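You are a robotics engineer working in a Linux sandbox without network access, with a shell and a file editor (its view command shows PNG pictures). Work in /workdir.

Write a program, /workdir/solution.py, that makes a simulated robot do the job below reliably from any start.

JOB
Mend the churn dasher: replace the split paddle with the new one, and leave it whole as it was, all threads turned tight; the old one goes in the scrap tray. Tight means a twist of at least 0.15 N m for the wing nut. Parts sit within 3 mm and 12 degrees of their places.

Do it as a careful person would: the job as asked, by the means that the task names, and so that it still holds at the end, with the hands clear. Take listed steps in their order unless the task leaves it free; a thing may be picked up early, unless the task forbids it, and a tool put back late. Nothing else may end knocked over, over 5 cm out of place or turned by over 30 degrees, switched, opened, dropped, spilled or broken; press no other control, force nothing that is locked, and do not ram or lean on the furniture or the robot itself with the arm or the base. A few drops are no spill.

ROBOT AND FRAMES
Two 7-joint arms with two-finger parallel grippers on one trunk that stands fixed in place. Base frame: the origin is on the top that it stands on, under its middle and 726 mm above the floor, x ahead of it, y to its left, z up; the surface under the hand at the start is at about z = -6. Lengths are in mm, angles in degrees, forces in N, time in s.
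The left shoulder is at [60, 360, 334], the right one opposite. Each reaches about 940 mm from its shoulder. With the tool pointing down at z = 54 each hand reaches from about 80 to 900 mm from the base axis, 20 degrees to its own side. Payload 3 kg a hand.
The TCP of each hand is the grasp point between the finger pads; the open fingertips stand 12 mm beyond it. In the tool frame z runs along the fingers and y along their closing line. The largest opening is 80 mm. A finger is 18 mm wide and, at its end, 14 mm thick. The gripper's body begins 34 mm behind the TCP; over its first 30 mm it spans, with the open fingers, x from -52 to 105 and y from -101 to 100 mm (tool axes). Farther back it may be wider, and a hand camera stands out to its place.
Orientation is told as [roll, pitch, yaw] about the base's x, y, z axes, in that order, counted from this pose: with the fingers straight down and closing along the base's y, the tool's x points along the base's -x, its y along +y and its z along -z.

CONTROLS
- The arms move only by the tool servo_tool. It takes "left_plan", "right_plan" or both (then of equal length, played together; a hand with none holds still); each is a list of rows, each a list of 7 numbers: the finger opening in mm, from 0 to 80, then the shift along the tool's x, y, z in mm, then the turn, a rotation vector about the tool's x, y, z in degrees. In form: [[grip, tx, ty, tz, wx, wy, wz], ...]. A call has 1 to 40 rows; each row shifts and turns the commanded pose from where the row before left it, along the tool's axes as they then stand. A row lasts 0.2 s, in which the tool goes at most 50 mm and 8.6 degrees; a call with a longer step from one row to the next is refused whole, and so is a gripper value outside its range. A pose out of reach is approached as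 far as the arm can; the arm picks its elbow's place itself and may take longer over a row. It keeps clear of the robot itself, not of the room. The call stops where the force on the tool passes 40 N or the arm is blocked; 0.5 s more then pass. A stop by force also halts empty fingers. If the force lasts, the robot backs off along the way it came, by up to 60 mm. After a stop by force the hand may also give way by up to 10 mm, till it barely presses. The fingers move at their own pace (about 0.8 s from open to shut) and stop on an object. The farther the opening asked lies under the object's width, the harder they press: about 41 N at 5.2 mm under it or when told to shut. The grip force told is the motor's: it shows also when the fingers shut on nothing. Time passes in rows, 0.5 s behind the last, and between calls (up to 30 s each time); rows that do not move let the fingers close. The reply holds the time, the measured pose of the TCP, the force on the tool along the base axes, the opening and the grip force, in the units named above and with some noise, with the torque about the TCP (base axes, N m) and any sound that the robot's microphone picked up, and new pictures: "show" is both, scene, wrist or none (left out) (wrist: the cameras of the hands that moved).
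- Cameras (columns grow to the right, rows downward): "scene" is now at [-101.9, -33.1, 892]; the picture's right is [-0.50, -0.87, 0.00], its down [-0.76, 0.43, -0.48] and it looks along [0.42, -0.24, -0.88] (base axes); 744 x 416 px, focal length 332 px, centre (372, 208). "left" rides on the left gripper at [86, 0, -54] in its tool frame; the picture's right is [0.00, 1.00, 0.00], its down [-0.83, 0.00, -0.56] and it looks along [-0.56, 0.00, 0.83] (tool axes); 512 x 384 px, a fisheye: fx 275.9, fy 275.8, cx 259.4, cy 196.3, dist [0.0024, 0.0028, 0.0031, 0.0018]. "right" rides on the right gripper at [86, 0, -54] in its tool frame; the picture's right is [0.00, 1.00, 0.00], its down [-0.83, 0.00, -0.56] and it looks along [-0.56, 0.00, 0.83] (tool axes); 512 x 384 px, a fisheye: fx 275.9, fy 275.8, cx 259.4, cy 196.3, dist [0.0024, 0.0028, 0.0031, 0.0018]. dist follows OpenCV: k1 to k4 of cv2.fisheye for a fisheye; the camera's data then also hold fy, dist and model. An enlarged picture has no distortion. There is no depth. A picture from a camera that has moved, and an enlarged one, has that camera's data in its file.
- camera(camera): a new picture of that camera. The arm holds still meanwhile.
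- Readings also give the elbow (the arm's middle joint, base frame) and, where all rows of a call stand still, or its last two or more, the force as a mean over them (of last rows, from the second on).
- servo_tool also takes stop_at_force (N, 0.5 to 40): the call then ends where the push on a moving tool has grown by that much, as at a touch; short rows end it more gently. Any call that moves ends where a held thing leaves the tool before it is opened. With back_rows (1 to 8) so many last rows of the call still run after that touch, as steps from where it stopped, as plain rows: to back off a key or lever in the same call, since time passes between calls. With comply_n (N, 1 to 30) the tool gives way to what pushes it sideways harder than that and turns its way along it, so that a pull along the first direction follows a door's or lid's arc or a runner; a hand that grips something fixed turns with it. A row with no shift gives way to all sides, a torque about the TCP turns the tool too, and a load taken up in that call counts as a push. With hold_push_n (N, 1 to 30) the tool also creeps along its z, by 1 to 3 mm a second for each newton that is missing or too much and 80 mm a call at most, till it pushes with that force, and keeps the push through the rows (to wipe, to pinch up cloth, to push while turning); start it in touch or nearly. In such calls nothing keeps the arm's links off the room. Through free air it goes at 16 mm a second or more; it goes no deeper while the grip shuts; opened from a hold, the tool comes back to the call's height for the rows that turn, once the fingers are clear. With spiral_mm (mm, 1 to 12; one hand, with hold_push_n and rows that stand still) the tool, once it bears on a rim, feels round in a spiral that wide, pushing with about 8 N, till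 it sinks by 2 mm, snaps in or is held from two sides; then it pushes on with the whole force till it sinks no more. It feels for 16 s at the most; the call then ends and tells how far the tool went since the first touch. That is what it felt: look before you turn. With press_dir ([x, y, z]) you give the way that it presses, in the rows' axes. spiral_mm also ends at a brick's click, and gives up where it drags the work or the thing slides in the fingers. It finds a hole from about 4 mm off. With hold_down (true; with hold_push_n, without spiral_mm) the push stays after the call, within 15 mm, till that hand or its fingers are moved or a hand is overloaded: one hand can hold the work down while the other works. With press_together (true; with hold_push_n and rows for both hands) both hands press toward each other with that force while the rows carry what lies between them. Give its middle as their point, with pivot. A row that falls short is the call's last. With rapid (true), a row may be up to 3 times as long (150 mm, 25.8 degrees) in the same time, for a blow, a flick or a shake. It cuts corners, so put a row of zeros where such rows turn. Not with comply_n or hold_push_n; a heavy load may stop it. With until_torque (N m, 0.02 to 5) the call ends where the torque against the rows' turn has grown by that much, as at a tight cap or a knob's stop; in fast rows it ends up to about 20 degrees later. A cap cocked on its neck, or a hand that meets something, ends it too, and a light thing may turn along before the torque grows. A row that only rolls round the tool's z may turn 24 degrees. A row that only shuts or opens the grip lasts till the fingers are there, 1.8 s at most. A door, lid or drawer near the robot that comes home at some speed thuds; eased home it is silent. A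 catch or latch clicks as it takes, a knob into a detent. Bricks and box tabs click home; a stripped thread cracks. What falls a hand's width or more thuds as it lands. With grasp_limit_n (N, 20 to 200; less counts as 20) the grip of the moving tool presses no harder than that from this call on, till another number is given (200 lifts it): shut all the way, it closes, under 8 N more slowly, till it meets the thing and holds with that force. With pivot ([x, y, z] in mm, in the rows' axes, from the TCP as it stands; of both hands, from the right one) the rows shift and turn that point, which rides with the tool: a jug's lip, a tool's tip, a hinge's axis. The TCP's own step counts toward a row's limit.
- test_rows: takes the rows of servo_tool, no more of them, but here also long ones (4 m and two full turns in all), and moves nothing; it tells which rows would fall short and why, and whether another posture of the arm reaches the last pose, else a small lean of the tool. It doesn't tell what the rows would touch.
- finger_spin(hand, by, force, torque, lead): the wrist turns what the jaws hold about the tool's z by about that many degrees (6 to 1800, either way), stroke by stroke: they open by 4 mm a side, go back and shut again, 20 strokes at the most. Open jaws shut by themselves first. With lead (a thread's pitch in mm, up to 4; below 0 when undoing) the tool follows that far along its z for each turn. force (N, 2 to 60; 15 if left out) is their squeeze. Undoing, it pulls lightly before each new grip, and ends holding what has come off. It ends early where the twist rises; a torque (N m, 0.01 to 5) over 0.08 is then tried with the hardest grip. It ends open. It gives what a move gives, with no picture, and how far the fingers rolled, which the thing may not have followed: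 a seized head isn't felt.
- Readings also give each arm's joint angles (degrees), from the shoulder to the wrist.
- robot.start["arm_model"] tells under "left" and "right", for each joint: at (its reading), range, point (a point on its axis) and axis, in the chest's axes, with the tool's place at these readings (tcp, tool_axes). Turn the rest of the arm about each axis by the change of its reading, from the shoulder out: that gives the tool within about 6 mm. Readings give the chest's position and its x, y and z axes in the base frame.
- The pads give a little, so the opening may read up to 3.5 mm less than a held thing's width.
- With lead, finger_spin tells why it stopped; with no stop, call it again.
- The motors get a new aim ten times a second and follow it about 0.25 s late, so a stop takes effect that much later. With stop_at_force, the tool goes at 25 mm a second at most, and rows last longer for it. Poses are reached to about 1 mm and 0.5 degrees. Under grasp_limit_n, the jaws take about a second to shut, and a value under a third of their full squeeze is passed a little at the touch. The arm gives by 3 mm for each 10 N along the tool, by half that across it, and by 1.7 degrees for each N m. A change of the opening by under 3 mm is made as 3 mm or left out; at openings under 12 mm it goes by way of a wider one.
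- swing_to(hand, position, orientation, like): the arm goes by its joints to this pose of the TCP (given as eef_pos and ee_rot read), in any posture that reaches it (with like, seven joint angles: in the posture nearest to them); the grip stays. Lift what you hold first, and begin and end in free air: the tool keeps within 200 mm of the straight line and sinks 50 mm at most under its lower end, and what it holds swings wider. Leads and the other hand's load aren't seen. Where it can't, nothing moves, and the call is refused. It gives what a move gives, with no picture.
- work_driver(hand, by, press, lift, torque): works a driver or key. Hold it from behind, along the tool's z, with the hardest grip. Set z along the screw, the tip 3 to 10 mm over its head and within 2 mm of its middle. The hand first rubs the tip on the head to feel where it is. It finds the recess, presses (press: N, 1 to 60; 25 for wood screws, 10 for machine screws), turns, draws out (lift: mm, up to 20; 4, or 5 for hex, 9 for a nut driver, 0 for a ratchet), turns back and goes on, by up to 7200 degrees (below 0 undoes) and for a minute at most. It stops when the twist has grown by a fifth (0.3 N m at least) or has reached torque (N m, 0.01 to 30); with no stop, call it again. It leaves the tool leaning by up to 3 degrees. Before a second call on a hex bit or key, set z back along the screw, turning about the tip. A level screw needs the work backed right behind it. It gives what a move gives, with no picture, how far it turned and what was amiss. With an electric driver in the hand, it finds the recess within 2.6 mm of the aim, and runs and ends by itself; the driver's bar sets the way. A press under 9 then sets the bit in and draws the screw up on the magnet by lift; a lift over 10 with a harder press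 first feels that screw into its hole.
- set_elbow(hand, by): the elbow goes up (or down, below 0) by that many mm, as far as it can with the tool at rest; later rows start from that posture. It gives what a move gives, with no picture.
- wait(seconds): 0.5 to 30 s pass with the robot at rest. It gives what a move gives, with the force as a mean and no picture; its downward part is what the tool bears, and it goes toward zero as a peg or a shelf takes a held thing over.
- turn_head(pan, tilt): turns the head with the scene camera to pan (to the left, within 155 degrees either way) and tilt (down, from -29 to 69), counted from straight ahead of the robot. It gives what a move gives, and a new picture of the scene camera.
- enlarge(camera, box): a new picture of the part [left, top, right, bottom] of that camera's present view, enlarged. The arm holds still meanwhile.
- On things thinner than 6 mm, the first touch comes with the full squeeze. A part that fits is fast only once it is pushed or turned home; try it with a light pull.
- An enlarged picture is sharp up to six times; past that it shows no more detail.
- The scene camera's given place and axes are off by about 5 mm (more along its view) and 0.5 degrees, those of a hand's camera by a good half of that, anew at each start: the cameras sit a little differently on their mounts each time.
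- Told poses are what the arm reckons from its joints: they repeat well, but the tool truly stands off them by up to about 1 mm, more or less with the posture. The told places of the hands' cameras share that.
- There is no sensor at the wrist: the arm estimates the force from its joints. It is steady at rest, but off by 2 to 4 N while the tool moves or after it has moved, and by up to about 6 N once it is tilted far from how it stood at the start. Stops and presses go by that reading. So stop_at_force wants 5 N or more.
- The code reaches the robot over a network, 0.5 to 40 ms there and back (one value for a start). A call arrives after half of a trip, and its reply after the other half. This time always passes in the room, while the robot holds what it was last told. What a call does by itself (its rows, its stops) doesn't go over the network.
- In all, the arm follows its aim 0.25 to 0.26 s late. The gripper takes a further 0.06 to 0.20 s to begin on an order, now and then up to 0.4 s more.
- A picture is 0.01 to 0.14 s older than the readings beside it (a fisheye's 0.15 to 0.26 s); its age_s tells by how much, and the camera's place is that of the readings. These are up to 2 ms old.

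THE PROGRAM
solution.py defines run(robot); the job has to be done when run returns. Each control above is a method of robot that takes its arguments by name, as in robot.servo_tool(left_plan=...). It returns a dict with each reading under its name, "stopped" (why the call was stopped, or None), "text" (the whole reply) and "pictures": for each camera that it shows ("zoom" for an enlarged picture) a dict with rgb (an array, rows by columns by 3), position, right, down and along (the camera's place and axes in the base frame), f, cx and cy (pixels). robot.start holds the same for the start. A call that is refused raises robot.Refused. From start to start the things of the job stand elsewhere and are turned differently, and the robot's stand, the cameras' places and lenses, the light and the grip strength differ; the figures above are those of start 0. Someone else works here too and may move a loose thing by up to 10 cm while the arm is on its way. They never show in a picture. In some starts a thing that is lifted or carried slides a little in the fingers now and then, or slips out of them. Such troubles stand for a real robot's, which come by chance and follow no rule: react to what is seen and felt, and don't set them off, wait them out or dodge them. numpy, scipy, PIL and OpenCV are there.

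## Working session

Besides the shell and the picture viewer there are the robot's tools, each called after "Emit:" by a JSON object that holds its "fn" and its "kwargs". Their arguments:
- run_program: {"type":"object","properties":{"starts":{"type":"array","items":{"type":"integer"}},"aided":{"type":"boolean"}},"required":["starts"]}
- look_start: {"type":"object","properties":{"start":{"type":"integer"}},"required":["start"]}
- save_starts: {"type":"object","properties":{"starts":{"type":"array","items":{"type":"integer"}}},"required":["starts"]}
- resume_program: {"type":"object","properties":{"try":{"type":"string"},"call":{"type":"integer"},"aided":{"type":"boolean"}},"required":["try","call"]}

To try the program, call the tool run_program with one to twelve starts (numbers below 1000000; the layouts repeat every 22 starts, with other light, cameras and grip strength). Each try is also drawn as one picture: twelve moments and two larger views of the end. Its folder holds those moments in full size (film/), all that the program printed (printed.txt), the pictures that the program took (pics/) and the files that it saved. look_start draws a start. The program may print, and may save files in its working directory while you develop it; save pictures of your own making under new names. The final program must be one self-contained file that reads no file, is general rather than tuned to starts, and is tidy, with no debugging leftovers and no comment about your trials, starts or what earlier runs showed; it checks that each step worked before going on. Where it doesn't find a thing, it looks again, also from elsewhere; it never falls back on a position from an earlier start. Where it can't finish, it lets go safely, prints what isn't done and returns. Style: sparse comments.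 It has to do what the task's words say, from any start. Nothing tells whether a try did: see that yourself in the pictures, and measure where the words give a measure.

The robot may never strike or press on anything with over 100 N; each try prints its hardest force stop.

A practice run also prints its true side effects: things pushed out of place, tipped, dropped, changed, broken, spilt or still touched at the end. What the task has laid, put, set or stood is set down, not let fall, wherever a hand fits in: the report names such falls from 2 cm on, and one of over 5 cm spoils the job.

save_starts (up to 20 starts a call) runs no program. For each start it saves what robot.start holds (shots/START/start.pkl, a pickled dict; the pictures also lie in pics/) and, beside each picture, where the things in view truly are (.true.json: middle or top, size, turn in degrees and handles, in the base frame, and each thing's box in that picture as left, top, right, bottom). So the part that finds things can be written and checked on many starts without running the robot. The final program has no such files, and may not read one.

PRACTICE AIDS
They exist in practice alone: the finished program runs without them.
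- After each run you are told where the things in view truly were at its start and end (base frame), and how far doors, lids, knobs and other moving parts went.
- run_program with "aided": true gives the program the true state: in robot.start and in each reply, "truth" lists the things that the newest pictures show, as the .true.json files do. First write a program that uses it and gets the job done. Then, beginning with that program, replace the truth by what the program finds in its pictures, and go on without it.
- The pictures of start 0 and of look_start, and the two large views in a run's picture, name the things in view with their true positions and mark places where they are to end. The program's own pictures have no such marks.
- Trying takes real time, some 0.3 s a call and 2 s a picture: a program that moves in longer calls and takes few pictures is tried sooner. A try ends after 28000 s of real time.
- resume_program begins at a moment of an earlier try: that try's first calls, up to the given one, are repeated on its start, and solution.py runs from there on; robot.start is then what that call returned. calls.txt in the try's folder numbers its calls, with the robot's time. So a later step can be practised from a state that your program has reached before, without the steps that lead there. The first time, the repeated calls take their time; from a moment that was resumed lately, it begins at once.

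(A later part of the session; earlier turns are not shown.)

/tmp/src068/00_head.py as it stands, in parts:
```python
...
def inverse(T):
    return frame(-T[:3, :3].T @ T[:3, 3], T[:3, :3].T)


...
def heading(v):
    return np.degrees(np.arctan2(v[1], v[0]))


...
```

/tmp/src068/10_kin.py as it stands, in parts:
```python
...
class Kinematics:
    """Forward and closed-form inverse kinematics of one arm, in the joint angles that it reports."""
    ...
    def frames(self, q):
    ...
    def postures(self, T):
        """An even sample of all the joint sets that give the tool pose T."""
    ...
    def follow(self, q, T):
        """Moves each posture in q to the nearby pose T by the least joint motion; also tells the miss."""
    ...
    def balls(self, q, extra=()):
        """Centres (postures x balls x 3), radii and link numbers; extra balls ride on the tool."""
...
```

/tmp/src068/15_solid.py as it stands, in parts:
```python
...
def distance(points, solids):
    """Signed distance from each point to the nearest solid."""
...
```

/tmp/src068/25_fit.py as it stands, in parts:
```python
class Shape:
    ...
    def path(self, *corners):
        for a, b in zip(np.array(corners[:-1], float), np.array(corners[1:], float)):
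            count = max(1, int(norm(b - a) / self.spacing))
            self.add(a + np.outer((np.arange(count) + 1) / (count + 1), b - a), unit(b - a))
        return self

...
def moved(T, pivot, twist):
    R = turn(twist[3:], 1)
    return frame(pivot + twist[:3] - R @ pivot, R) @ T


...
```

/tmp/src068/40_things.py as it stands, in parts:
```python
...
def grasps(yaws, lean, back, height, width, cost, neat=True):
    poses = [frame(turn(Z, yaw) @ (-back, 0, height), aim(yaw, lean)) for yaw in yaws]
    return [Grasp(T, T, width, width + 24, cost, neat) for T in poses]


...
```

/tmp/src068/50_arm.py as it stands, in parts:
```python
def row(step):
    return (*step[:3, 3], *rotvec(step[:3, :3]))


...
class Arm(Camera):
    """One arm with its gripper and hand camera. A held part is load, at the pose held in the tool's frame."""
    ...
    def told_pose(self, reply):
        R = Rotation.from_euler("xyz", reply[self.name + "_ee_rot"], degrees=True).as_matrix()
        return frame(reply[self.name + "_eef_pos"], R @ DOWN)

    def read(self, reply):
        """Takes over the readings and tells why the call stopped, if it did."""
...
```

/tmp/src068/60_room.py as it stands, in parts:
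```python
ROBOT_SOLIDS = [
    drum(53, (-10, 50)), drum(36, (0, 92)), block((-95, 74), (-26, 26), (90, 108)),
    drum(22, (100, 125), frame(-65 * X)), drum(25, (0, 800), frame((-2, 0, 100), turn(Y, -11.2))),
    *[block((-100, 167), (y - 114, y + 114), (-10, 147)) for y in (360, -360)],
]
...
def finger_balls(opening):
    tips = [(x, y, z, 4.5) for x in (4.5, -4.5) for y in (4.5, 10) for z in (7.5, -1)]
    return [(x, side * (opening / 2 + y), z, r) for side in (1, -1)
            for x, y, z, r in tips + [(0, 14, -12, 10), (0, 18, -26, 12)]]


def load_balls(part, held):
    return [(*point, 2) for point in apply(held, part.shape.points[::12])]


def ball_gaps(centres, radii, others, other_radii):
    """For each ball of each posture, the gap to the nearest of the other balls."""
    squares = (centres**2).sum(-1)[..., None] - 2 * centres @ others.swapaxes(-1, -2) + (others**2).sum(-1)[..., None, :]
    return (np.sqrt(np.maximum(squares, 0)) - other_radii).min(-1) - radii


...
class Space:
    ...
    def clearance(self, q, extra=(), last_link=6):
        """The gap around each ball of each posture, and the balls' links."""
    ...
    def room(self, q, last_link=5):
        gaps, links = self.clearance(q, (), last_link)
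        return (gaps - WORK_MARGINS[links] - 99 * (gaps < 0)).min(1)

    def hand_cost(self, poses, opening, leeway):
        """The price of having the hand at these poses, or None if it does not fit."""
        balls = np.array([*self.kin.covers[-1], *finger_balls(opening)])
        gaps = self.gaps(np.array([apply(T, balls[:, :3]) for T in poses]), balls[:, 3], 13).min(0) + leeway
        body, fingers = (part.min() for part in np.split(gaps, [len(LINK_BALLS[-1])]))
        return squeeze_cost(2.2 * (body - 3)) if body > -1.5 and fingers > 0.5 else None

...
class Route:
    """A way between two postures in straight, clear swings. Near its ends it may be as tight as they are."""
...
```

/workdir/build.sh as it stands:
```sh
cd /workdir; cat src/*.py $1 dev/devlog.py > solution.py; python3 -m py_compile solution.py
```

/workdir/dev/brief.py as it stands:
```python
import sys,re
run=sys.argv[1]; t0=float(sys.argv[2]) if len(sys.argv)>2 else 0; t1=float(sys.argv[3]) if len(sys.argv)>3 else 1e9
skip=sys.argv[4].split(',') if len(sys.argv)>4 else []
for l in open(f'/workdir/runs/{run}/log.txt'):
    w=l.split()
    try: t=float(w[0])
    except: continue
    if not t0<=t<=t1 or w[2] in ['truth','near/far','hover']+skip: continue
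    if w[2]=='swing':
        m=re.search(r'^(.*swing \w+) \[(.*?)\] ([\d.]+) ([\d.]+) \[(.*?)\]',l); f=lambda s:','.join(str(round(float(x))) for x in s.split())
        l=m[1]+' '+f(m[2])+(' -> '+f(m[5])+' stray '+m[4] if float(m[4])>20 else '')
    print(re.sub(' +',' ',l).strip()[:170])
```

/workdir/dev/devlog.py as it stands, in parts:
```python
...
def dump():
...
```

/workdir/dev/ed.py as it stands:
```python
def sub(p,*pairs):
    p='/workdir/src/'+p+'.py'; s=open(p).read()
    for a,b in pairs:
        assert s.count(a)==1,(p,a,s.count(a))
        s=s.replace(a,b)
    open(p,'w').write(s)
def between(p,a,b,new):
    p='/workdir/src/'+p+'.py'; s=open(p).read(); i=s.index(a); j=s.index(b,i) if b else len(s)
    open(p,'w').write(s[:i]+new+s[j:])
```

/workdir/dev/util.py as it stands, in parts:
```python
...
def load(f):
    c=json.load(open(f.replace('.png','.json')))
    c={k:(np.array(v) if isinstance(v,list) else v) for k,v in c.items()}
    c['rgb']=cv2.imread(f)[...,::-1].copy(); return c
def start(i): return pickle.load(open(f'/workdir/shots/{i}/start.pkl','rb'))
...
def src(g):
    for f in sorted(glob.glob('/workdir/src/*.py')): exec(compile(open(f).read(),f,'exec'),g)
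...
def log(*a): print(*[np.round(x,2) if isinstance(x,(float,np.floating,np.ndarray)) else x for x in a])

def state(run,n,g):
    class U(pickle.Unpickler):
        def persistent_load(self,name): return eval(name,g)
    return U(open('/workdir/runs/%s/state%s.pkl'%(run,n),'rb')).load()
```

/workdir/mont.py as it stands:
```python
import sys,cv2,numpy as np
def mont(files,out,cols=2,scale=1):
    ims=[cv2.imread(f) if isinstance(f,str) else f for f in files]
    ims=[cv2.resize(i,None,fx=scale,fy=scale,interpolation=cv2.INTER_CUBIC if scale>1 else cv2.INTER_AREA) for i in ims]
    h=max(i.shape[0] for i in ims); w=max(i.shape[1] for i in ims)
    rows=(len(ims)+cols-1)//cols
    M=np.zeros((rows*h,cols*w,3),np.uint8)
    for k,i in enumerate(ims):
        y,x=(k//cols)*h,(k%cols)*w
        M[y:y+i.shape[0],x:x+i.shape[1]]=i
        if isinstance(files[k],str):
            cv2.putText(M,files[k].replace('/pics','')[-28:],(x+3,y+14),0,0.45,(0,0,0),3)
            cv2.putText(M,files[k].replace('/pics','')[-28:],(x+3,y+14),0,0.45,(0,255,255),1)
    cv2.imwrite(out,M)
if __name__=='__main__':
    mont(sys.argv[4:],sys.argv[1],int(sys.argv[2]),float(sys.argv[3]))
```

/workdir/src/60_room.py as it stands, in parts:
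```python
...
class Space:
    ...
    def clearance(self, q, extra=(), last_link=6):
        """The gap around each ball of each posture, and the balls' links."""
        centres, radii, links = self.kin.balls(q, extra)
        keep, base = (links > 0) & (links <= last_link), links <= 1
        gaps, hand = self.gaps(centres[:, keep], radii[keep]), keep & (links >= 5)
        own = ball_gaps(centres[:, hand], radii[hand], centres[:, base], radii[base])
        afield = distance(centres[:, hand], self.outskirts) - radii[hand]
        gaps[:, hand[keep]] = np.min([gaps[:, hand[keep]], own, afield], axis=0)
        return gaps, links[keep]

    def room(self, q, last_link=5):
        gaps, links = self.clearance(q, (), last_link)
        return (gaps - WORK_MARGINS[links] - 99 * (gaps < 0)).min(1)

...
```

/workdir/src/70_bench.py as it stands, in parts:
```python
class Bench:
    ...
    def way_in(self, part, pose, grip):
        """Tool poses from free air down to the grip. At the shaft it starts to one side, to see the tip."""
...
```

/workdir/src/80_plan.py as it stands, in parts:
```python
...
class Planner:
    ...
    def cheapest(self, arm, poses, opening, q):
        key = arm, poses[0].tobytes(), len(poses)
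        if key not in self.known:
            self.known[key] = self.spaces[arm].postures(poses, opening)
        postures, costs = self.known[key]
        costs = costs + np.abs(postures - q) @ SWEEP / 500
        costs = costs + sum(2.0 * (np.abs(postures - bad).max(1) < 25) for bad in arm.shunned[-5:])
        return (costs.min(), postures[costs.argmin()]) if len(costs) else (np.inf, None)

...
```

```bash
cd /workdir && cat src/30_shapes.py; grep -h "dash s\|stand\|churn" runs/068_start1014/log.txt | head -2 | cut -c1-300; python3 - <<'EOF'
import json
for o in json.load(open('/workdir/shots/0/pics/000_scene.true.json'))['things']: print({k:v for k,v in o.items() if k!='box'})
EOF
```

```text
def finger_shape(opening):
    shape = Shape(spacing=0.8)
    outlines = [((8.7, 9.35, -5), (8.7, 9.35, 7)), ((8.7, 14.25, -5), (8.7, 14.2, 7)),
                ((6.5, 1, 11.45), (6.5, 12, 11.75)), ((-8.7, 0.5, -5.3), (-8.7, 7, -5.45)),
                ((-8, -0.4, -5.7), (-3, -0.4, -5.7)), ((-8, 7.95, -5.7), (8, 7.95, -5.7)),
                ((9, 17.6, -9), (10, 23.95, -20))]
    for side in (1, -1):
        for outline in outlines:
            shape.path(*[(x, side * (opening / 2 + y), z) for x, y, z in outline])
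    return shape.join(Shape(spacing=3).path((17.4, -24, -35), (17.4, 24, -35)))


def hand_solids(opening):
    solids = [block((-19, 19), (-102, 102), (-95, -34))]
    for side in (1, -1):
        for x, y, z in ((9.5, (0.2, 15), (-7, 12.5)), (10, (7, 21), (-17, -5)), (11, (10, 26), (-35, -15))):
            solids.append(block((-x, x), side * (opening / 2 + np.array(y)), z))
    return solids


def paddle_shape():
    shape = Shape([block((-46, 46), (-4, 4), (0, 36)), block((-9.9, 9.9), (-9.9, 9.9), (0, 36))], 2.0)
    quarter = [(0, 9.9), (9.9, 9.9), (9.9, 4), (46, 4), (46, 0)]
    for sx in (1, -1):
        for sy in (1, -1):
            for z in (0, 36):
                shape.path(*[(sx * x, sy * y, z) for x, y in quarter])
                shape.join(Shape(spacing=1).path((0, sy * 4.45, z), (sx * 4.45, sy * 4.45, z), (sx * 4.45, 0, z)))
                shape.join(Shape(spacing=1).path((sx * 46, 0, z), (sx * 46, sy * 4, z)))
            for x, y in quarter[1::2]:
                shape.path((sx * x, sy * y, 0), (sx * x, sy * y, 36))
            shape.circle(5, 4, frame((sx * 29, 0, 18), turn(X, 90 * sy)))
    return shape


def ring_shape(radius, bore, height, bevel=0.6):
    shape = Shape([drum(radius - bevel, (0, height)), drum(radius, (bevel, height - bevel))])
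    for face, edge in ((0, bevel), (height, height - bevel)):
        shape.circle(radius, edge).circle(radius - bevel, face).circle(bore + bevel, face)
    return shape.barrel(radius, bevel, height - bevel)


def nut_shape():
    shape = ring_shape(8.0, 3.35, 12)
    for sx in (1, -1):
        for y in (1.5, -1.5):
            for line in (((8.3, 3.3), (18.3, 9.8)), ((14.8, 19.1), (7.6, 12.4))):
                shape.path(*[(sx * x, y, z) for x, z in line])
        shape.path((sx * 19.1, 0, 11.5), (sx * 19.1, 0, 17.5))
        shape.solids.append(block((-7, 6.5), (-1.5, 1.5), (-3.4, 3.4), frame((sx * 12, 0, 11.3), turn(Y, -39 * sx))))
    return shape


def tip_shape():
    shape = Shape([drum(2.8, (161, TIP - 1.7)), drum(2, (161, TIP))], 0.5)
    return shape.circle(2, TIP).circle(3, TIP - 1.7).barrel(2.85, 165, TIP - 2)


def shaft_shape():
    shape = Shape([block((-4, 4), (-4, 4), (80, 161.4))]).join(tip_shape())
    for x in (4, -4):
        for y in (4, -4):
            shape.join(Shape(spacing=3).path((x, y, 82), (x, y, 161)))
    return shape


def stand_shape():
    shape = Shape([block((-86, 86), (-50, 50), (0, 13)), block((-108, 108), (-16, 16), (0, 13)), drum(56, (0, 69)),
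                   block((0, 137), (-24, 24), (10, 54)), drum(11, (69, 80))], 5.0)
    return shape.circle(55, 70).circle(52.5, 70).join(shaft_shape())


def tray_shape():
    shape = Shape([block((-80, 80), (-55, 55), (0, 4))], 4.0)
    for side in (1, -1):
        for x, y in ((80, 55), (77, 52)):
            shape.path((side * x, -42, 35), (side * x, 42, 35)).path((-67, side * y, 35), (67, side * y, 35))
        shape.solids += [block((side * 77, side * 80), (-55, 55), (0, 35)),
                         block((-80, 80), (side * 52, side * 55), (0, 35))]
    return shape


BOARD = frame((0, -95, 0), turn(X, 61))
LEAFLET = [block((-225, 225), (-10, 315), (-25, 15), BOARD), block((-225, 225), (-95, 110), (0, 15)),
           block((-225, 225), (30, 110), (0, 240))]
  19.3 #9    truth paddle [246.0, -361.0, 17.0] 55.0; spacer [110.0, -88.0, 122.0] -39.0; paddle [110.0, -88.0, 147.0] 51.0; brass c [110.0, -88.0, 169.0] -39.0; wing nu [110.0, -88.0, 183.0] -39.0; split p [110.0, -88.0, 97.0] -39.0; dash sc None -14.0;
  24.1 #11    truth paddle [246.0, -361.0, 17.0] 55.0; spacer [110.0, -88.0, 122.0] -39.0; paddle [110.0, -88.0, 147.0] 51.0; brass c [110.0, -88.0, 169.0] -39.0; wing nu [110.0, -88.0, 183.0] -39.0; split p [110.0, -88.0, 97.0] -39.0; dash sc None -14.0;
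{'name': 'paddle', 'centre': [309.0, -261.0, 12.0], 'size': [92.0, 20.0, 36.0], 'yaw': -102.0, 'tilt': 0, 'foot_top_z': [-6.0, 30.0]}
{'name': 'spacer', 'centre': [147.0, -93.0, 116.0], 'size': [24.0, 24.0, 14.0], 'yaw': -40.0, 'tilt': 0, 'foot_top_z': [109.0, 123.0]}
{'name': 'paddle', 'centre': [147.0, -93.0, 141.0], 'size': [92.0, 20.0, 36.0], 'yaw': 50.0, 'tilt': 0, 'foot_top_z': [123.0, 159.0]}
{'name': 'brass collar', 'centre': [147.0, -93.0, 163.0], 'size': [24.0, 24.0, 8.0], 'yaw': -40.0, 'tilt': 0, 'foot_top_z': [159.0, 167.0]}
{'name': 'wing nut', 'centre': [147.0, -93.0, 177.0], 'size': [38.0, 16.0, 20.0], 'yaw': -40.0, 'tilt': 0, 'foot_top_z': [167.0, 187.0]}
{'name': 'split paddle', 'centre': [147.0, -93.0, 92.0], 'size': [92.0, 20.0, 36.0], 'yaw': -40.0, 'tilt': 0, 'foot_top_z': [74.0, 110.0]}
{'name': 'dash scrap', 'top': [531.0, -424.0, -2.0], 'size': [154.0, 104.0], 'yaw': -14.0}
{'name': 'leaflet', 'centre': [522.0, -99.0, 126.0], 'size': [420.0, 193.0, 265.0], 'yaw': -34.0, 'tilt': 0, 'foot_top_z': [-6.0, 259.0]}
{'name': 'scrap tray', 'centre': [531.0, -424.0, 11.0], 'size': [160.0, 110.0, 35.0], 'yaw': -14.0, 'tilt': 0, 'foot_top_z': [-6.0, 29.0]}
```

```bash
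cd /workdir && python3 dev/brief.py 068_start1008 515 552; ls runs/068_start1008/*.pkl | head -20 | tr '\n' ' '; cat dev/t52.py; cat dev/t48.py; python3 dev/brief.py 068_start1008 740 830 sight,gripped,held,lowered
```

```text
515.0 #354 sight brass collar 0.82 [-0.09 0.69 -0.37] 0.0
515.0 #354 plan wing nut 11.65 right [ 0. 0. 14.] -1.0 [114.64 -87.52 166.78]
522.9 #355 swing right 68,-16,-10,150,-2,80,9
524.1 #356 swing right 76,-24,-28,152,-19,75,6
525.3 #357 swing right 83,-32,-46,154,-36,70,3
526.6 #358 swing right 90,-40,-64,156,-53,65,0 -> 87,-37,-61,157,-50,62,-2 stray 22.79
527.7 #359 swing right 93,-43,-74,158,-62,60,-3 -> 91,-39,-72,158,-59,56,-5 stray 22.33
528.8 #360 swing right 98,-48,-86,160,-73,56,-6 -> 98,-44,-85,160,-71,52,-7 stray 20.57
530.0 #361 swing right 105,-56,-100,161,-86,55,-6
532.2 #364 sight wing nut 0.63 [ 0.01 2.16 -0.68] -18.15
534.7 #367 sight wing nut 0.63 [ 0.4 -0.69 0.66] 3.21
540.0 #371 gripped 15.3 [ 0.75 -0.07 -0.79]
543.5 #373 REFUSED swing_to it found no way there; nothing moved
547.7 #374 SETBACK the right arm fell short
547.7 #374 plan wing nut 7.96 right [ 0. 0. 14.] -1.0 [114.64 -87.52 166.78]
547.7 #375 REFUSED swing_to it found no way there; nothing moved
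549.2 #376 SETBACK the right arm fell short
549.2 #376 plan wing nut 3.26 right [ 0. 0. 14.] -1.0 [ 348.79 -207.58 -6.72]
551.3 #377 swing right 103,-71,-99,161,-92,69,-12 -> 104,-67,-99,160,-91,65,-12 stray 21.59
runs/068_start1008/fits.pkl runs/068_start1008/state246.pkl runs/068_start1008/state374.pkl runs/068_start1008/state376.pkl runs/068_start1008/state400.pkl runs/068_start1008/state402.pkl runs/068_start1008/state426.pkl runs/068_start1008/state428.pkl runs/068_start1008/state452.pkl runs/068_start1008/state454.pkl runs/068_start1008/state478.pkl runs/068_start1008/state480.pkl runs/068_start1008/state504.pkl runs/068_start1008/state506.pkl runs/068_start1008/state530.pkl from util import *
src(globals())
m=state(sys.argv[1],sys.argv[2],globals()); b=m.bench
print('walls',[(apply(T,-h*X).round(),round(heading(T[:3,0]))) for T,h,_ in b.walls],'leaf',[(T[:3,3].round(),round(heading(T[:3,0]))) for T in b.leaflets], 'rests',[a.rest.round() for a in b.arms])
nut=b.nut; g=nut.grasps[0]
for shrug in (-30,-15,0,15,30):
  b.choose_rests(shrug); P=Planner(b,nut)
  for arm in b.arms:
    out=[]
    for spin in nut.turns:
        pose=nut.pose@spin
        poses=b.way_in(nut,pose,g.T); poses+=[moved(poses[-1],pose[:3,3],np.r_[0,0,0,y*Z]) for y in nut.sweeps]
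        hc=P.spaces[arm].hand_cost(poses,50,0)
        c,q=P.reach(arm,pose,g,arm.q)
        out.append('%s/%.0f'%('-' if hc is None else round(float(hc)),c))
        if q is not None: last=q.round()
    print(shrug,arm.name,*out)
for arm in b.arms:
    sp=b.space(arm,nut)
    Q=np.vstack([arm.kin.postures(nut.pose@s@g.T) for s in nut.turns[::6]])
    room=sp.room(Q)
    for i in np.argsort(-room)[:40:4]:
        q=Q[i]; c,r,l=arm.kin.balls(q); s=''
        for name,gp in (('robot',distance(c,[*ROBOT_SOLIDS,HEAD])[0]-r),('other',ball_gaps(c,r,*sp.other_balls)[0]),('leaf',distance(c,b.solids(*b.things))[0]-r),('wall',distance(c,b.walls)[0]-r),('out',distance(c,b.outskirts())[0]-r+999*(l<5))):
            gp=np.where(l>0,gp,999); s+=' %s %d(%d)'%(name,gp.min(),l[gp.argmin()])
        print(arm.name,q.round(),room[i].round(),s)
from util import *
src(globals())
m=state(sys.argv[1],sys.argv[2],globals()); b=m.bench
for a in b.arms: print(a.name,a.q,a.T[:3,3],a.width,a.force,a.load and a.load.name, a.rest)
for t in b.things: print(t.name, None if t.pose is None else (t.pose[:3,3].round(1), t.pose[:3,2].round(2), round(heading(t.pose[:3,0]))))
741.2 #504 SETBACK the right arm fell short
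741.2 #504 plan wing nut 9.73 right [ 0. 0. 14.] -1.0 [114.64 -87.52 166.78]
741.2 #505 REFUSED swing_to it found no way there; nothing moved
742.6 #506 SETBACK the right arm fell short
742.6 #506 plan wing nut 3.25 right [ 0. 0. 14.] -1.0 [ 321.79 -153.58 -6.72]
744.5 #507 swing right 113,-80,-99,160,-95,77,-47 -> 114,-75,-99,160,-94,73,-47 stray 24.12
757.4 #516 plan wing nut 11.65 right [ 0. 0. 14.] -1.0 [114.64 -87.52 166.78]
764.3 #517 swing right 113,-77,-99,160,-95,75,-50 -> 114,-74,-99,160,-94,72,-50 stray 20.82
776.5 #529 REFUSED swing_to it found no way there; nothing moved
782.5 #530 STOP servo_tool stopped in row 24 (right hand): the held thing left the tool; the commanded pose is now the measured one
782.5 #530 SOUND heard: thud
782.5 #530 SETBACK the wing nut slipped out of the fingers
785.0 #534 spot wing nut right [242.45 -93.62 -6.72] [0. 0. 1.] 0.63
790.5 #535 swing right 128,-62,-83,153,-70,68,-111
793.0 #539 spot wing nut right [242.5 -95.41 -6.72] [0. 0. 1.] 0.74
793.0 #539 plan wing nut 4.74 right [ 0. -0. 15.] -0.91 [ 321.79 -180.58 -6.72]
808.2 #540 swing right 131,-67,-92,151,-68,71,-17
811.1 #541 swing right 134,-71,-102,150,-64,71,77
825.1 #553 swing right 120,-69,-101,148,-64,78,58
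```

```bash
cd /workdir/dev && cat > t58.py <<'EOF'
from util import *
src(globals())
for n in sys.argv[2:]:
    m=state(sys.argv[1],n,globals()); b=m.bench; arm=m.arm
    print('q',arm.q,arm.T[:3,3],'goal',arm.goal.round(),arm.kin.low,arm.kin.high)
    space=b.space(arm,resting=False)
    extra = finger_balls(arm.width) + (load_balls(arm.load, arm.held) if arm.load else [])
    for q in Route(space,arm.q,arm.goal,extra).postures():
        g,l=space.clearance(q[None],extra)
        print('  ',q.round(),arm.kin.frames(q)[-1][0,:3,3].round(),[int(g[0][l==k].min()) for k in range(1,7)])
EOF
python3 t58.py 068_start1008 374 400 426; grep -h REFUSED ../runs/06*/log.txt | wc -l; grep -c REFUSED ../runs/0[56]*/log.txt | grep -v ":0"
```

```text
q [113.  -67.9 -91.9 161.8 -83.2  68.4  11.6] [ 302.3 -145.9  109.9] goal [140. -88. -71. 168. -71.  92.  20.] [-164.  -99. -164.    6. -164.  -33. -209.] [164.  99. 164. 174. 164. 179. 119.]
   [124. -76. -82. 164. -77.  79.  15.] [223. -97. 158.] [124, 185, 223, 167, 89, 23]
   [135. -85. -71. 167. -70.  89.  18.] [146. -86. 203.] [124, 154, 211, 194, 80, 18]
   [140. -88. -71. 168. -71.  92.  20.] [115. -88. 206.] [124, 144, 206, 185, 71, 14]
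q [108.7 -63.9 -95.1 161.6 -85.1  63.3 -11.8] [ 324.6 -171.9   95.5] goal [140. -88. -71. 168. -71.  92. -40.] [-164.  -99. -164.    6. -164.  -33. -209.] [164.  99. 164. 174. 164. 179. 119.]
   [121. -73. -85. 164. -79.  75. -23.] [ 245. -107.  143.] [124, 197, 231, 152, 90, 67]
   [132. -83. -74. 166. -72.  86. -34.] [163. -86. 191.] [124, 162, 213, 192, 80, 27]
   [140. -88. -71. 168. -71.  92. -40.] [115. -88. 206.] [124, 144, 206, 185, 71, 14]
q [109.2 -58.  -95.7 161.6 -83.3  57.6 -23.7] [ 325.7 -174.    92.2] goal [ 140.  -88.  -71.  168.  -71.   92. -100.] [-164.  -99. -164.    6. -164.  -33. -209.] [164.  99. 164. 174. 164. 179. 119.]
   [122. -71. -84. 164. -77.  73. -56.] [ 236. -103.  145.] [124, 204, 242, 155, 89, 65]
   [134. -84. -72. 167. -70.  88. -89.] [150. -86. 201.] [124, 159, 214, 195, 79, 24]
   [ 140.  -88.  -71.  168.  -71.   92. -100.] [115. -88. 206.] [124, 144, 206, 185, 71, 14]
45
../runs/051_start12/log.txt:2
../runs/052_start107/log.txt:2
../runs/052_start6/log.txt:3
../runs/057_start107/log.txt:1
../runs/057_start140/log.txt:6
../runs/057_start162/log.txt:3
../runs/057_start21/log.txt:1
../runs/058_start140/log.txt:8
../runs/059_start107/log.txt:1
../runs/059_start140/log.txt:1
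../runs/059_start162/log.txt:1
../runs/064_start1040/log.txt:20
../runs/064_start1042/log.txt:1
../runs/064_start1064/log.txt:1
../runs/066_start1062/log.txt:1
../runs/067_start140/log.txt:3
../runs/068_start1008/log.txt:13
../runs/068_start1011/log.txt:1
../runs/068_start1012/log.txt:1
../runs/068_start138/log.txt:1
../runs/068_start6/log.txt:3
```

```bash
cd /workdir && ls dev/e*.py | tail -3; cat > dev/e60.py <<'EOF'


def run(robot):
    arm = Arm.__new__(Arm)
    import pickle
    arm.robot, arm.name, arm.load = robot, "right", None
    T0 = arm.told_pose(robot.start); q0 = np.array(robot.start["right_joint angles"])
    kin = pickle.load(open('/workdir/dev/kinr.pkl','rb')); k = Kinematics.__new__(Kinematics); k.__dict__ = kin
    print(q0, T0[:3, 3])
    goal = np.array([140., -88, -71, 168, -71, 92, 20])
    poses = k.frames(np.linspace(q0, goal, 21))[-1]
    r = robot.test_rows(right_plan=[[0, *map(float, row(inverse(a) @ b))] for a, b in zip(poses, poses[1:])])
    print(r["text"])
    for a, b in zip(poses, poses[1:]):
        r = robot.servo_tool(right_plan=[[0, *map(float, row(inverse(a) @ b))]])
        print(r["right_joint angles"], r["right_eef_pos"], b[:3, 3].round())
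        if "out of reach" in r["text"]:
            print(r["text"][:600])
            break
EOF
cd dev && python3 -c "
from util import *
src(globals())
pickle.dump(Kinematics(start(0),'right').__dict__,open('kinr.pkl','wb'))
k=Kinematics(start(0),'right').__dict__
s=open('e60.py').read().replace(\"pickle.load(open('/workdir/dev/kinr.pkl','rb'))\",'pickle.loads(%r)'%pickle.dumps(k))
open('e60.py','w').write(s)
" && cd .. && sh build.sh dev/e60.py
```

```text
dev/e8.py
dev/e9.py
dev/ed.py
```

Emit:
{"fn": "resume_program", "kwargs": {"try": "068_start1008", "call": 372, "aided": true}}

```text
start 1008: the program ran to its end; ended at 547 s after 5 calls; force stops 0; side effects: dash nut is still touched; picture: runs/069_start1008/film.png
truly, at the start (base frame, mm): paddle middle [329.0, -366.0, 11.0], turned 109.0 degrees; paddle middle [115.0, -87.0, 141.0], turned 50.0 degrees; brass collar middle [115.0, -87.0, 163.0], turned -40.0 degrees; wing nut middle [115.0, -87.0, 177.0], turned -40.0 degrees; split paddle middle [115.0, -87.0, 91.0], turned -40.0 degrees; dash scrap top [526.0, -427.0, -3.0], turned -47.0 degrees; leaflet middle [517.0, -64.0, 126.0], turned -58.0 degrees; scrap tray middle [526.0, -427.0, 11.0], turned -47.0 degrees
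truly, at the end (base frame, mm): paddle middle [115.0, -87.0, 91.0], turned -41.0 degrees; spacer middle [115.0, -88.0, 116.0], turned 153.0 degrees; paddle middle [115.0, -87.0, 141.0], turned 53.0 degrees; brass collar middle [115.0, -87.0, 163.0], turned -35.0 degrees; wing nut middle [317.0, -165.0, 82.0], turned 76.0 degrees; dash scrap top [526.0, -427.0, -3.0], turned -47.0 degrees; leaflet middle [517.0, -64.0, 126.0], turned -58.0 degrees; scrap tray middle [526.0, -427.0, 11.0], turned -47.0 degrees
[106.1 -52.9 -99.8 160.6 -85.2  51.9   8.6] [ 350.2 -207.5   77.1]
right hand would fall short: row 3, 4, 5, 6, 7, 8, 9, 10, 11, 12, 13, 14, 15, 16, 17, 18, 19, 20 (row 3: the arm would meet the robot's body; short by 7.0 mm and 1.0 degrees; another posture of the arm reaches the last pose)
[108.2, -52.9, -98.4, 161.0, -83.6, 52.5, 9.5] [339.2, -191.9, 81.7] [ 340. -192.   82.]
[110.1, -53.1, -96.9, 161.4, -81.9, 53.1, 9.6] [328.7, -178.1, 86.9] [ 329. -178.   87.]
[110.4, -65.0, -95.6, 161.6, -85.7, 64.2, 10.8] [316.8, -164.3, 93.4] [ 318. -165.   93.]
[110.4, -65.0, -95.7, 161.5, -85.7, 64.1, 10.6] [317.2, -164.6, 92.9] [ 306. -153.   99.]
t: 546.8
left_eef_pos: [372.1, 220.3, 902.7]
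left_ee_rot: [0.0, -35.2, -24.0]
left_force: [0.1, -3.5, -3.1]
left_moment: [0.27, -0.35, 0.17]
left_grip_width: 48.1
left_grasp_force: 0.1
left_joint angles: [22.6, -15.5, 0.8, 50.9, 0.5, 109.4, -0.2]
left_elbow: [55.1, 361.0, 660.9]
right_eef_pos: [317.2, -164.6, 92.9]
right_ee_rot: [1.2, -0.2, 78.8]
right_force: [-0.6, -1.0, -1.0]
right_moment: [0.07, -0.36, -0.01]
right_grip_width: 14.9
right_grasp_force: 23.6
right_joint angles: [110.4, -65.0, -95.7, 161.5, -85.7, 64.1, 10.6]
right_elbow: [238.0, -603.1, 460.1]
right hand out of reach, approach
```

```bash
cd /workdir/dev && cat > t59.py <<'EOF'
from util import *
src(globals())
import re
K={n:Kinematics(start(0),n) for n in ('left','right')}
def feats(name,q):
    c,r,l=K[name].balls(q); out={}
    for a in (3,4,5,6):
        for b_ in (0,1):
            out[a,b_]=ball_gaps(c[:,l==a],r[l==a],c[:,l==b_],r[l==b_]).min(1)
        out[a,'R']=(distance(c[:,l==a],ROBOT_SOLIDS)-r[l==a]).min(1)
    return out
Q={'left':[],'right':[]}
for f in glob.glob('../runs/0[56]*/log.txt'):
    for l in open(f):
        m=re.search(r'swing (\w+) \[.*?\] [\d.]+ [\d.]+ \[(.*?)\]',l)
        if m: Q[m[1]].append([float(x) for x in m[2].split()])
for n in Q:
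    F=feats(n,np.array(Q[n])); print(n,len(Q[n]),*['%s%s:%d'%(*k,v.min()) for k,v in F.items()])
    q=np.array(Q[n]); q=q[q[:,3]>160]
    print(np.unique(np.round(q[:,3:5]/(1,15))*(1,15),axis=0).astype(int).tolist())
for f in sorted(glob.glob('../runs/0[56]*/log.txt')):
    seen=[]
    for l in open(f):
        if 'fell short' in l and 'SETBACK' in l:
            try: m=state(f.split('/')[2],l.split()[1][1:],globals())
            except Exception as e: continue
            arm=m.bench.arms['right' in l]
            if any(np.abs(arm.q-s)[:6].max()<12 for s in seen): continue
            seen.append(arm.q)
            print(f[8:-8],arm.name[0],arm.q.round().astype(int),*['%s%s:%d'%(*k,v[0]) for k,v in feats(arm.name,arm.q).items() if v<100])
EOF
python3 t59.py
```

```text
left 1996 30:163 31:44 3R:34 40:33 41:36 4R:-7 50:103 51:78 5R:13 60:51 61:110 6R:5
[[160, -60], [160, -45], [160, -15], [160, 0], [160, 30], [161, 60]]
right 1641 30:161 31:44 3R:120 40:10 41:19 4R:42 50:56 51:39 5R:34 60:34 61:38 6R:9
[[160, -90], [160, -75], [161, -90], [161, 0]]
052_start140 r [ 54  78  76  39 -72  91   1] 31:44 6R:93
052_start140 r [ 54  84  92  39 -88  96   2] 31:44 6R:92
052_start140 r [-126  -76 -107   40  -69   90   -1] 31:44 6R:93
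052_start140 r [-126  -85  -85   37  -90   97    1] 31:44 6R:92
052_start162 r [ 55  76  71  39 -66  90   0] 31:44 6R:94
052_start162 r [ 53  82  87  39 -82  94   0] 31:44 6R:93
052_start162 r [-126  -77 -105   39  -71   91    1] 31:44 6R:92
052_start6 l [ -2 -65  76 114  65  86 -26] 31:44 4R:42 5R:20 6R:56
064_start1040 l [ -5 -74  74 128  83  89 -13] 31:44 4R:10 5R:20 6R:46
064_start1040 l [  2 -50  80 117  33  67 -14] 31:44 4R:18 5R:16 6R:72
064_start1040 l [  -7  -68   80  105   10   99 -113] 31:44 4R:53 5R:58 6R:53
068_start1008 r [113 -68 -92 162 -83  68  12] 31:44 40:4 41:72
068_start138 l [ -6 -78  81 129  73  96  45] 31:44 4R:25 5R:15 6R:36
068_start6 l [ -8 -80  76 114  37 103  72] 31:44 4R:58 5R:36 6R:25
```

```bash
cd /workdir && cat > /tmp/e.py <<'EOF'
import sys; sys.path.insert(0,'dev')
from ed import *
between('60_room','        keep, base = (links > 0)','    def room(','''        keep = (links > 0) & (links <= last_link)
        gaps, hand = np.zeros(centres.shape[:2]), keep & (links >= 5)
        gaps[:, keep] = self.gaps(centres[:, keep], radii[keep])
        gaps[:, hand] = np.minimum(gaps[:, hand], distance(centres[:, hand], self.outskirts) - radii[hand])
        for inner, outer in ((links == 0, links == 4), (links <= 1, hand)):
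            own = ball_gaps(centres[:, outer], radii[outer], centres[:, inner], radii[inner])
            gaps[:, outer] = np.minimum(gaps[:, outer], own)
        return gaps[:, keep], links[keep]

''')
sub('80_plan',('''        costs = costs + sum(2.0 * (np.abs(postures - bad).max(1) < 25) for bad in arm.shunned[-5:])
''','''        for bad in arm.shunned[-8:]:
            alike = np.abs(postures - bad) < 25
            costs = costs + 1.5 * alike[:, :6].all(1) + alike.all(1)
'''))
EOF
python3 /tmp/e.py; cd dev; ls ../runs/068_start{6,138,1062,116}/state*; for r in 6 138; do s=$(ls ../runs/068_start$r/state* | sed 's/.*state//;s/.pkl//' | sort -n | head -1); python3 t52.py 068_start$r $s | cut -c1-200; done
```

```text
../runs/068_start138/state117.pkl
../runs/068_start138/state27.pkl
../runs/068_start138/state35.pkl
../runs/068_start138/state402.pkl
../runs/068_start6/state114.pkl
../runs/068_start6/state118.pkl
../runs/068_start6/state38.pkl
../runs/068_start6/state444.pkl
../runs/068_start6/state464.pkl
walls [(array([362., 375., 600.]), 46)] leaf [(array([418., -22.,  -6.]), -30)] rests [array([ 85., -30.,   0.,  70.,   0., 100.,   0.]), array([ 24., -15.,   0.,  50.,   0., 110.,   0.])]
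-30 left 0/inf 0/inf 0/inf 0/12 0/12 0/12 0/12 0/12 0/inf 0/inf 0/inf 0/inf
-30 right 0/inf 0/inf 0/inf 0/inf 0/inf 0/inf 0/inf 0/inf 0/inf 0/inf 0/inf 0/inf
-15 left 0/inf 0/inf 0/inf 0/12 0/12 0/12 0/12 0/12 0/inf 0/inf 0/inf 0/inf
-15 right 0/inf 0/inf 0/inf 0/inf 0/inf 0/inf 0/inf 0/inf 0/inf 0/inf 0/inf 0/inf
0 left 0/inf 0/inf 0/inf 0/12 0/12 0/12 0/12 0/12 0/inf 0/inf 0/inf 0/inf
0 right 0/inf 0/inf 0/inf 0/inf 0/inf 0/inf 0/inf 0/inf 0/inf 0/inf 0/inf 0/inf
15 left 0/inf 0/inf 0/inf 0/12 0/12 0/12 0/12 0/12 0/inf 0/inf 0/inf 0/inf
15 right 0/inf 0/inf 0/inf 0/inf 0/inf 0/inf 0/inf 0/inf 0/inf 0/inf 0/inf 0/inf
30 left 0/inf 0/inf 0/inf 0/12 0/12 0/12 0/12 0/12 0/inf 0/inf 0/inf 0/inf
30 right 0/inf 0/inf 0/inf 0/inf 0/inf 0/inf 0/inf 0/inf 0/inf 0/inf 0/inf 0/inf
left [  -7.   29.   90.  142.  -43.   47. -110.] 24.0  robot 42(4) other 65(6) leaf 122(6) wall 56(3) out 198(5)
left [  -6.   33.   90.  142.  -46.   49. -107.] 21.0  robot 47(4) other 65(6) leaf 122(6) wall 45(3) out 200(5)
left [  -6.   35.   90.  141.  -49.   50. -106.] 14.0  robot 50(4) other 65(6) leaf 122(6) wall 39(3) out 201(5)
left [  -6.   37.   90.  141.  -50.   52. -104.] 10.0  robot 52(4) other 65(6) leaf 122(6) wall 34(3) out 202(5)
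left [  -6.   38.   90.  141.  -51.   52. -104.] 8.0  robot 53(4) other 65(6) leaf 122(6) wall 32(3) out 203(5)
left [  -6.   43.   90.  141.  -55.   56. -102.] -3.0  robot 58(4) other 65(6) leaf 122(6) wall 21(3) out 205(5)
left [  -7.  -89.   82.  138.   83.   94. -190.] -7.0  robot 11(4) other 65(6) leaf 122(6) wall 173(1) out 188(5)
left [  -6.  -80.   84.  138.   79.   86. -190.] -12.0  robot 5(4) other 65(6) leaf 122(6) wall 174(1) out 188(5)
left [ -11.    8.   95.  145.  -13.   37. -130.] -14.0  robot 3(4) other 65(6) leaf 122(6) wall 136(2) out 188(5)
left [  -6.  -77.   85.  138.   77.   83. -189.] -15.0  robot 2(4) other 65(6) leaf 122(6) wall 174(1) out 188(5)
walls [(array([372., 359., 600.]), 44)] leaf [(array([411., -16.,  -2.]), -31), (array([-545., 1058.,   -2.]), -45)] rests [array([ 85., -30.,   0.,  70.,   0., 100.,   0.]), array([ 24., -15.,   0., 
-30 left 0/inf 0/inf 0/inf 0/13 0/13 0/13 0/13 0/13 0/inf 0/inf 0/inf 0/inf
-30 right 0/inf 0/inf 0/inf 0/inf 0/inf 0/inf 0/inf 0/inf 0/inf 0/inf 0/inf 0/inf
-15 left 0/inf 0/inf 0/inf 0/13 0/13 0/13 0/13 0/13 0/inf 0/inf 0/inf 0/inf
-15 right 0/inf 0/inf 0/inf 0/inf 0/inf 0/inf 0/inf 0/inf 0/inf 0/inf 0/inf 0/inf
0 left 0/inf 0/inf 0/inf 0/13 0/13 0/13 0/13 0/13 0/inf 0/inf 0/inf 0/inf
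0 right 0/inf 0/inf 0/inf 0/inf 0/inf 0/inf 0/inf 0/inf 0/inf 0/inf 0/inf 0/inf
15 left 0/inf 0/inf 0/inf 0/13 0/13 0/13 0/13 0/13 0/inf 0/inf 0/inf 0/inf
15 right 0/inf 0/inf 0/inf 0/inf 0/inf 0/inf 0/inf 0/inf 0/inf 0/inf 0/inf 0/inf
30 left 0/inf 0/inf 0/inf 0/13 0/13 0/13 0/13 0/13 0/inf 0/inf 0/inf 0/inf
30 right 0/inf 0/inf 0/inf 0/inf 0/inf 0/inf 0/inf 0/inf 0/inf 0/inf 0/inf 0/inf
left [  -7.   30.   91.  142.  -43.   47. -110.] 25.0  robot 42(4) other 64(6) leaf 127(6) wall 51(3) out 192(5)
left [  -8.   27.   91.  142.  -39.   45. -112.] 20.0  robot 37(4) other 64(6) leaf 127(6) wall 62(3) out 190(5)
left [  -8.   23.   91.  143.  -35.   43. -115.] 14.0  robot 31(4) other 64(6) leaf 127(6) wall 74(3) out 188(5)
left [  -9.   20.   92.  143.  -30.   42. -118.] 8.0  robot 25(4) other 64(6) leaf 127(6) wall 87(3) out 187(5)
left [  -9.   18.   92.  144.  -28.   41. -120.] 4.0  robot 22(4) other 64(6) leaf 127(6) wall 95(3) out 186(5)
left [ -11.   13.   94.  144.  -21.   39. -125.] -5.0  robot 12(4) other 64(6) leaf 127(6) wall 114(3) out 183(5)
left [  -6.   43.   91.  140.  -55.   56. -102.] -9.0  robot 58(4) other 64(6) leaf 127(6) wall 15(3) out 199(5)
left [  -6.  -80.   84.  138.   78.   86. -190.] -13.0  robot 5(4) other 64(6) leaf 127(6) wall 176(1) out 187(5)
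left [ -15.    8.   99.  145.  -12.   37. -131.] -15.0  robot 2(4) other 64(6) leaf 127(6) wall 137(3) out 182(5)
left [ -17.    6.  101.  145.  -10.   37. -132.] -17.0  robot 0(4) other 64(6) leaf 127(6) wall 142(3) out 182(5)ls: cannot access '../runs/068_start1062/state*': No such file or directory
ls: cannot access '../runs/068_start116/state*': No such file or directory
```

```bash
cd /workdir/dev; cat > t60.py <<'EOF'
from util import *
src(globals())
m=state(sys.argv[1],sys.argv[2],globals()); b=m.bench
nut=b.nut; g=nut.grasps[0]; arm=b.arms[0]; sp=b.space(arm,nut); K=arm.kin
nut.pose=b.stand.pose@nut.seat
for spin in nut.turns[4:7]:
    pose=nut.pose@spin
    poses=b.way_in(nut,pose,g.T); poses+=[moved(poses[-1],pose[:3,3],np.r_[0,0,0,y*Z]) for y in nut.sweeps]
    Q,C=sp.postures(poses,50)
    for q,c in zip(Q,C):
        s='';p=q
        for T in poses:
            p,miss=K.follow(p,T); s+=' %d/%d'%(sp.room(p)[0],p[0,1])
        print(q.round(),c.round(1),s)
    print()
EOF
python3 t60.py 068_start138 27; python3 brief.py 068_start138 25 80;  python3 brief.py 068_start6 25 70
```

```text
[ -9. -92.  78. 137.  82. 100. -71.] 13.6  -8/-91 -8/-91 -6/-92 -4/-92 -4/-93 -4/-94 -3/-95 -4/-94 -4/-92 -4/-92 -5/-91 -5/-89
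[ -7. -84.  79. 137.  78.  93. -70.] 11.1  -13/-83 -13/-83 -11/-84 -8/-84 -7/-86 -6/-87 -6/-89 -7/-87 -8/-85 -9/-83 -10/-81 -12/-79

[ -9. -92.  78. 137.  82. 100. -41.] 13.6  -8/-91 -8/-91 -6/-92 -4/-92 -4/-93 -4/-94 -3/-95 -4/-94 -4/-92 -4/-92 -5/-91 -5/-89
[ -7. -84.  79. 137.  78.  93. -40.] 11.1  -13/-83 -13/-83 -11/-84 -8/-84 -7/-86 -6/-87 -6/-89 -7/-87 -8/-85 -9/-83 -10/-81 -12/-79

[ -9. -92.  78. 137.  82. 100. -11.] 13.6  -8/-91 -8/-91 -6/-92 -4/-92 -4/-93 -4/-94 -3/-95 -4/-94 -4/-92 -4/-92 -5/-91 -5/-89
[ -7. -84.  79. 137.  78.  93. -10.] 11.1  -13/-83 -13/-83 -11/-84 -8/-84 -7/-86 -6/-87 -6/-89 -7/-87 -8/-85 -9/-83 -10/-81 -12/-79

29.6 #14 spot new paddle scene [ 205.34 -287.95 0. ] [0. 0. 1.] 0.83
35.4 #17 calibrate left 0.9 [ 1.69 0.56 -2.2 ]
37.7 #18 swing left 44,-10,4,90,8,85,-60
39.8 #19 swing left 60,-4,9,131,17,60,-120
40.9 #21 locate 0.74 [ 96.82 -96.43 -2.26] -45.29
42.2 #23 locate 0.75 [ 96.85 -96.42 -2.31] -45.31
55.7 #24 swing left 54,-21,13,125,8,65,-109
56.9 #25 swing left 55,-38,10,119,-2,71,-97
58.9 #26 swing left 55,-55,7,113,-12,76,-86
60.7 #27 STOP swing_to stopped (left hand): the arm was blocked (forearm on something outside); the commanded pose is now the measured one
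60.7 #27 SETBACK the left arm was stopped on its way
67.9 #28 swing left 78,-69,20,107,-31,103,-57 -> 85,-67,20,106,-36,106,-53 stray 36.2
72.3 #29 swing left 79,-61,28,99,-22,107,-53
73.3 #30 swing left 73,-56,36,91,-8,107,-53 -> 80,-52,37,91,-14,109,-48 stray 32.67
78.3 #31 swing left 65,-54,48,86,-31,112,-51 -> 98,-26,54,82,-59,133,-32 stray 156.88
35.8 #17 calibrate left 0.88 [-0.12 1.74 0.65]
38.1 #18 swing left 37,-10,9,91,9,85,-61
40.2 #19 swing left 51,-5,17,132,18,60,-122
41.2 #21 locate 0.73 [ 97.65 -96.36 -5.67] -45.17
42.5 #23 locate 0.74 [ 97.64 -96.39 -5.69] -45.16
59.3 #24 swing left 49,-21,16,132,28,65,-119
60.5 #25 swing left 47,-38,16,132,38,69,-117
61.7 #26 swing left 45,-54,15,132,48,74,-115
63.0 #27 swing left 42,-70,14,132,58,78,-113 -> 68,-66,9,134,39,62,-100 stray 129.05
67.5 #28 swing left 58,-73,11,132,51,62,-83
68.7 #29 swing left 47,-80,12,130,63,62,-66
69.8 #30 swing left 43,-81,16,120,66,78,-69
```

```bash
cd /workdir/dev; cat > t60.py <<'EOF'
from util import *
src(globals())
m=state(sys.argv[1],sys.argv[2],globals()); b=m.bench
nut=b.nut; g=nut.grasps[0]; arm=b.arms[0]; sp=b.space(arm,nut); K=arm.kin
nut.pose=b.stand.pose@nut.seat
for spin in nut.turns:
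    pose=nut.pose@spin
    poses=b.way_in(nut,pose,g.T); poses+=[moved(poses[-1],pose[:3,3],np.r_[0,0,0,y*Z]) for y in nut.sweeps]
    Q=K.postures(poses[0])
    for q in Q[(Q[:,1]>22)&(Q[:,1]<31)][:1]:
        s='';p=q
        for T in poses:
            p,miss=K.follow(p,T); s+=' %d/%d%s'%(sp.room(p)[0],p[0,1],'!'*int(miss[0]>1))
        print(q.round(),round(heading(poses[0][:3,0])),sp.hand_cost(poses,50,0),s,p[0,6].round())
EOF
python3 t60.py 068_start138 27; python3 brief.py 068_start1062 25 70; python3 brief.py 068_start116 25 70
```

```text
[ -15.   23.  100.  142.  -32.   46. -117.] -45 0.30377233502015133  14/22 14/22 11/21 8/20 -3/13 -14/7 -118/4 -13/8 3/17 16/24 20/31 0/39 -195.0
[-15.  23. 100. 142. -32.  46. -87.] -15 0.29708478303599467  14/22 14/22 11/21 8/20 -3/13 -14/7 -118/4 -13/8 3/17 16/24 20/31 0/39 -165.0
[-15.  23. 100. 142. -32.  46. -57.] 15 0.29708478303599467  14/22 14/22 11/21 8/20 -3/13 -14/7 -118/4 -13/8 3/17 16/24 20/31 0/39 -135.0
[-15.  23. 100. 142. -32.  46. -27.] 45 0.3601329781790001  14/22 14/22 11/21 8/20 -3/13 -14/7 -118/4 -13/8 3/17 16/24 20/31 0/39 -105.0
[-15.  23. 100. 142. -32.  46.   3.] 75 0.3480202894299351  14/22 14/22 11/21 8/20 -3/13 -14/7 -118/4 -13/8 3/17 16/24 20/31 0/39 -75.0
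[-15.  23. 100. 142. -32.  46.  33.] 105 0.3532658820602102  14/22 14/22 11/21 8/20 -3/13 -14/7 -118/4 -13/8 3/17 16/24 20/31 0/39 -45.0
[-15.  23. 100. 142. -32.  46.  63.] 135 0.3480202894299351  14/22 14/22 11/21 8/20 -3/13 -14/7 -141/-11 -130/-5 -129/-3 -129/-3 -128/-2 -128/-2 -55.0
[-15.  23. 100. 142. -32.  46.  93.] 165 0.3480202894299351  14/22 14/22 11/21 8/20 -3/13 -138/-9 -143/-53 -156/-45 -165/-37 -162/-30 -160/-23 -146/-16 -41.0
[ -14.   27.   98.  142.  -37.   49. -204.] -135 0.3337825632938292  21/26 21/26 19/25 17/24 4/18 -7/11 -16/6 -3/13 15/23 -141/91 -125/99! -166/99! -209.0
[ -15.   23.  100.  142.  -32.   46. -177.] -105 0.29708478303599467  14/22 14/22 11/21 8/20 -3/13 -14/7 -118/4 -13/8 3/17 16/24 -141/91 -127/99! -209.0
[ -15.   23.  100.  142.  -32.   46. -147.] -75 0.29708478303599467  14/22 14/22 11/21 8/20 -3/13 -14/7 -118/4 -13/8 3/17 16/24 20/31 -138/99! -209.0
30.9 #14 calibrate left 0.88 [-2.08 3.01 1.04]
33.1 #15 swing left 40,-10,6,91,9,85,-61
35.3 #16 swing left 57,-6,11,133,18,60,-122
36.3 #18 locate 0.71 [ 98.25 -97.42 -4.61] -45.09
37.6 #20 locate 0.71 [ 98.29 -97.42 -4.62] -45.09
49.0 #21 swing left 26,8,49,130,-3,64,-94
50.7 #22 swing left 1,21,82,128,-25,67,-67
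51.8 #23 swing left -12,31,96,141,-42,51,-50
52.8 #25 shaft 0.66 [ 97.41 -97.4 -4.34] -45.12 3
52.8 #25 tip 0.0 [0. 0. 0.]
52.8 #25 nut 0.75 [ -0.16 -0.03 173.39] 133.62
56.6 #28 at nut 0.0 [-0.61 -0.3 0.14]
57.9 #29 gripped 15.2 [-0.31 -0.1 0.04]
63.1 #32 at nut 0.42 [-0.81 -0.2 -0.28]
64.6 #33 gripped 15.2 [-0.11 0. -0.48]
70.0 #36 at nut 0.92 [-0.51 0. -0.78]
30.8 #14 calibrate left 0.82 [ 1.54 0.36 -3.44]
33.1 #15 swing left 41,-10,6,91,9,85,-60
35.2 #16 swing left 56,-6,13,132,18,60,-122
36.3 #18 locate 0.65 [ 97.23 -96.9 -5.94] -45.11
37.6 #20 locate 0.66 [ 97.28 -96.92 -5.94] -45.12
49.3 #21 swing left 24,9,55,126,-2,70,-106
51.1 #22 swing left -4,25,95,119,-23,80,-90
52.5 #23 swing left -11,33,96,141,-44,52,-78
53.6 #25 shaft 0.64 [ 97.45 -96.66 -6.17] -45.13 3
53.6 #25 tip 0.0 [0. 0. 0.]
53.6 #25 nut 0.67 [ -0. 0.03 173.48] -45.44
57.3 #28 at nut 0.0 [-0.05 -0.44 0.57]
58.4 #29 gripped 15.2 [ 0.15 -0.24 0.57]
63.5 #32 at nut 0.33 [ 0.05 -0.24 0.44]
64.8 #33 gripped 15.2 [ 0.15 -0.14 -0.06]
```

```bash
cd /workdir && cat > dev/e61.py <<'EOF'


def run(robot):
    print(robot.start["left_joint angles"])
    for a in (-90, 180, -180, 180, -180, 180, -90):
        n = int(abs(a) / 23) + 1
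        r = robot.servo_tool(left_plan=[[50, 0, 0, 0, 0, 0, a / n]] * n)
        print(a, r["left_joint angles"], r["left_elbow"], r["stopped"])
EOF
sh build.sh dev/e61.py
```

```text
(no output)
```

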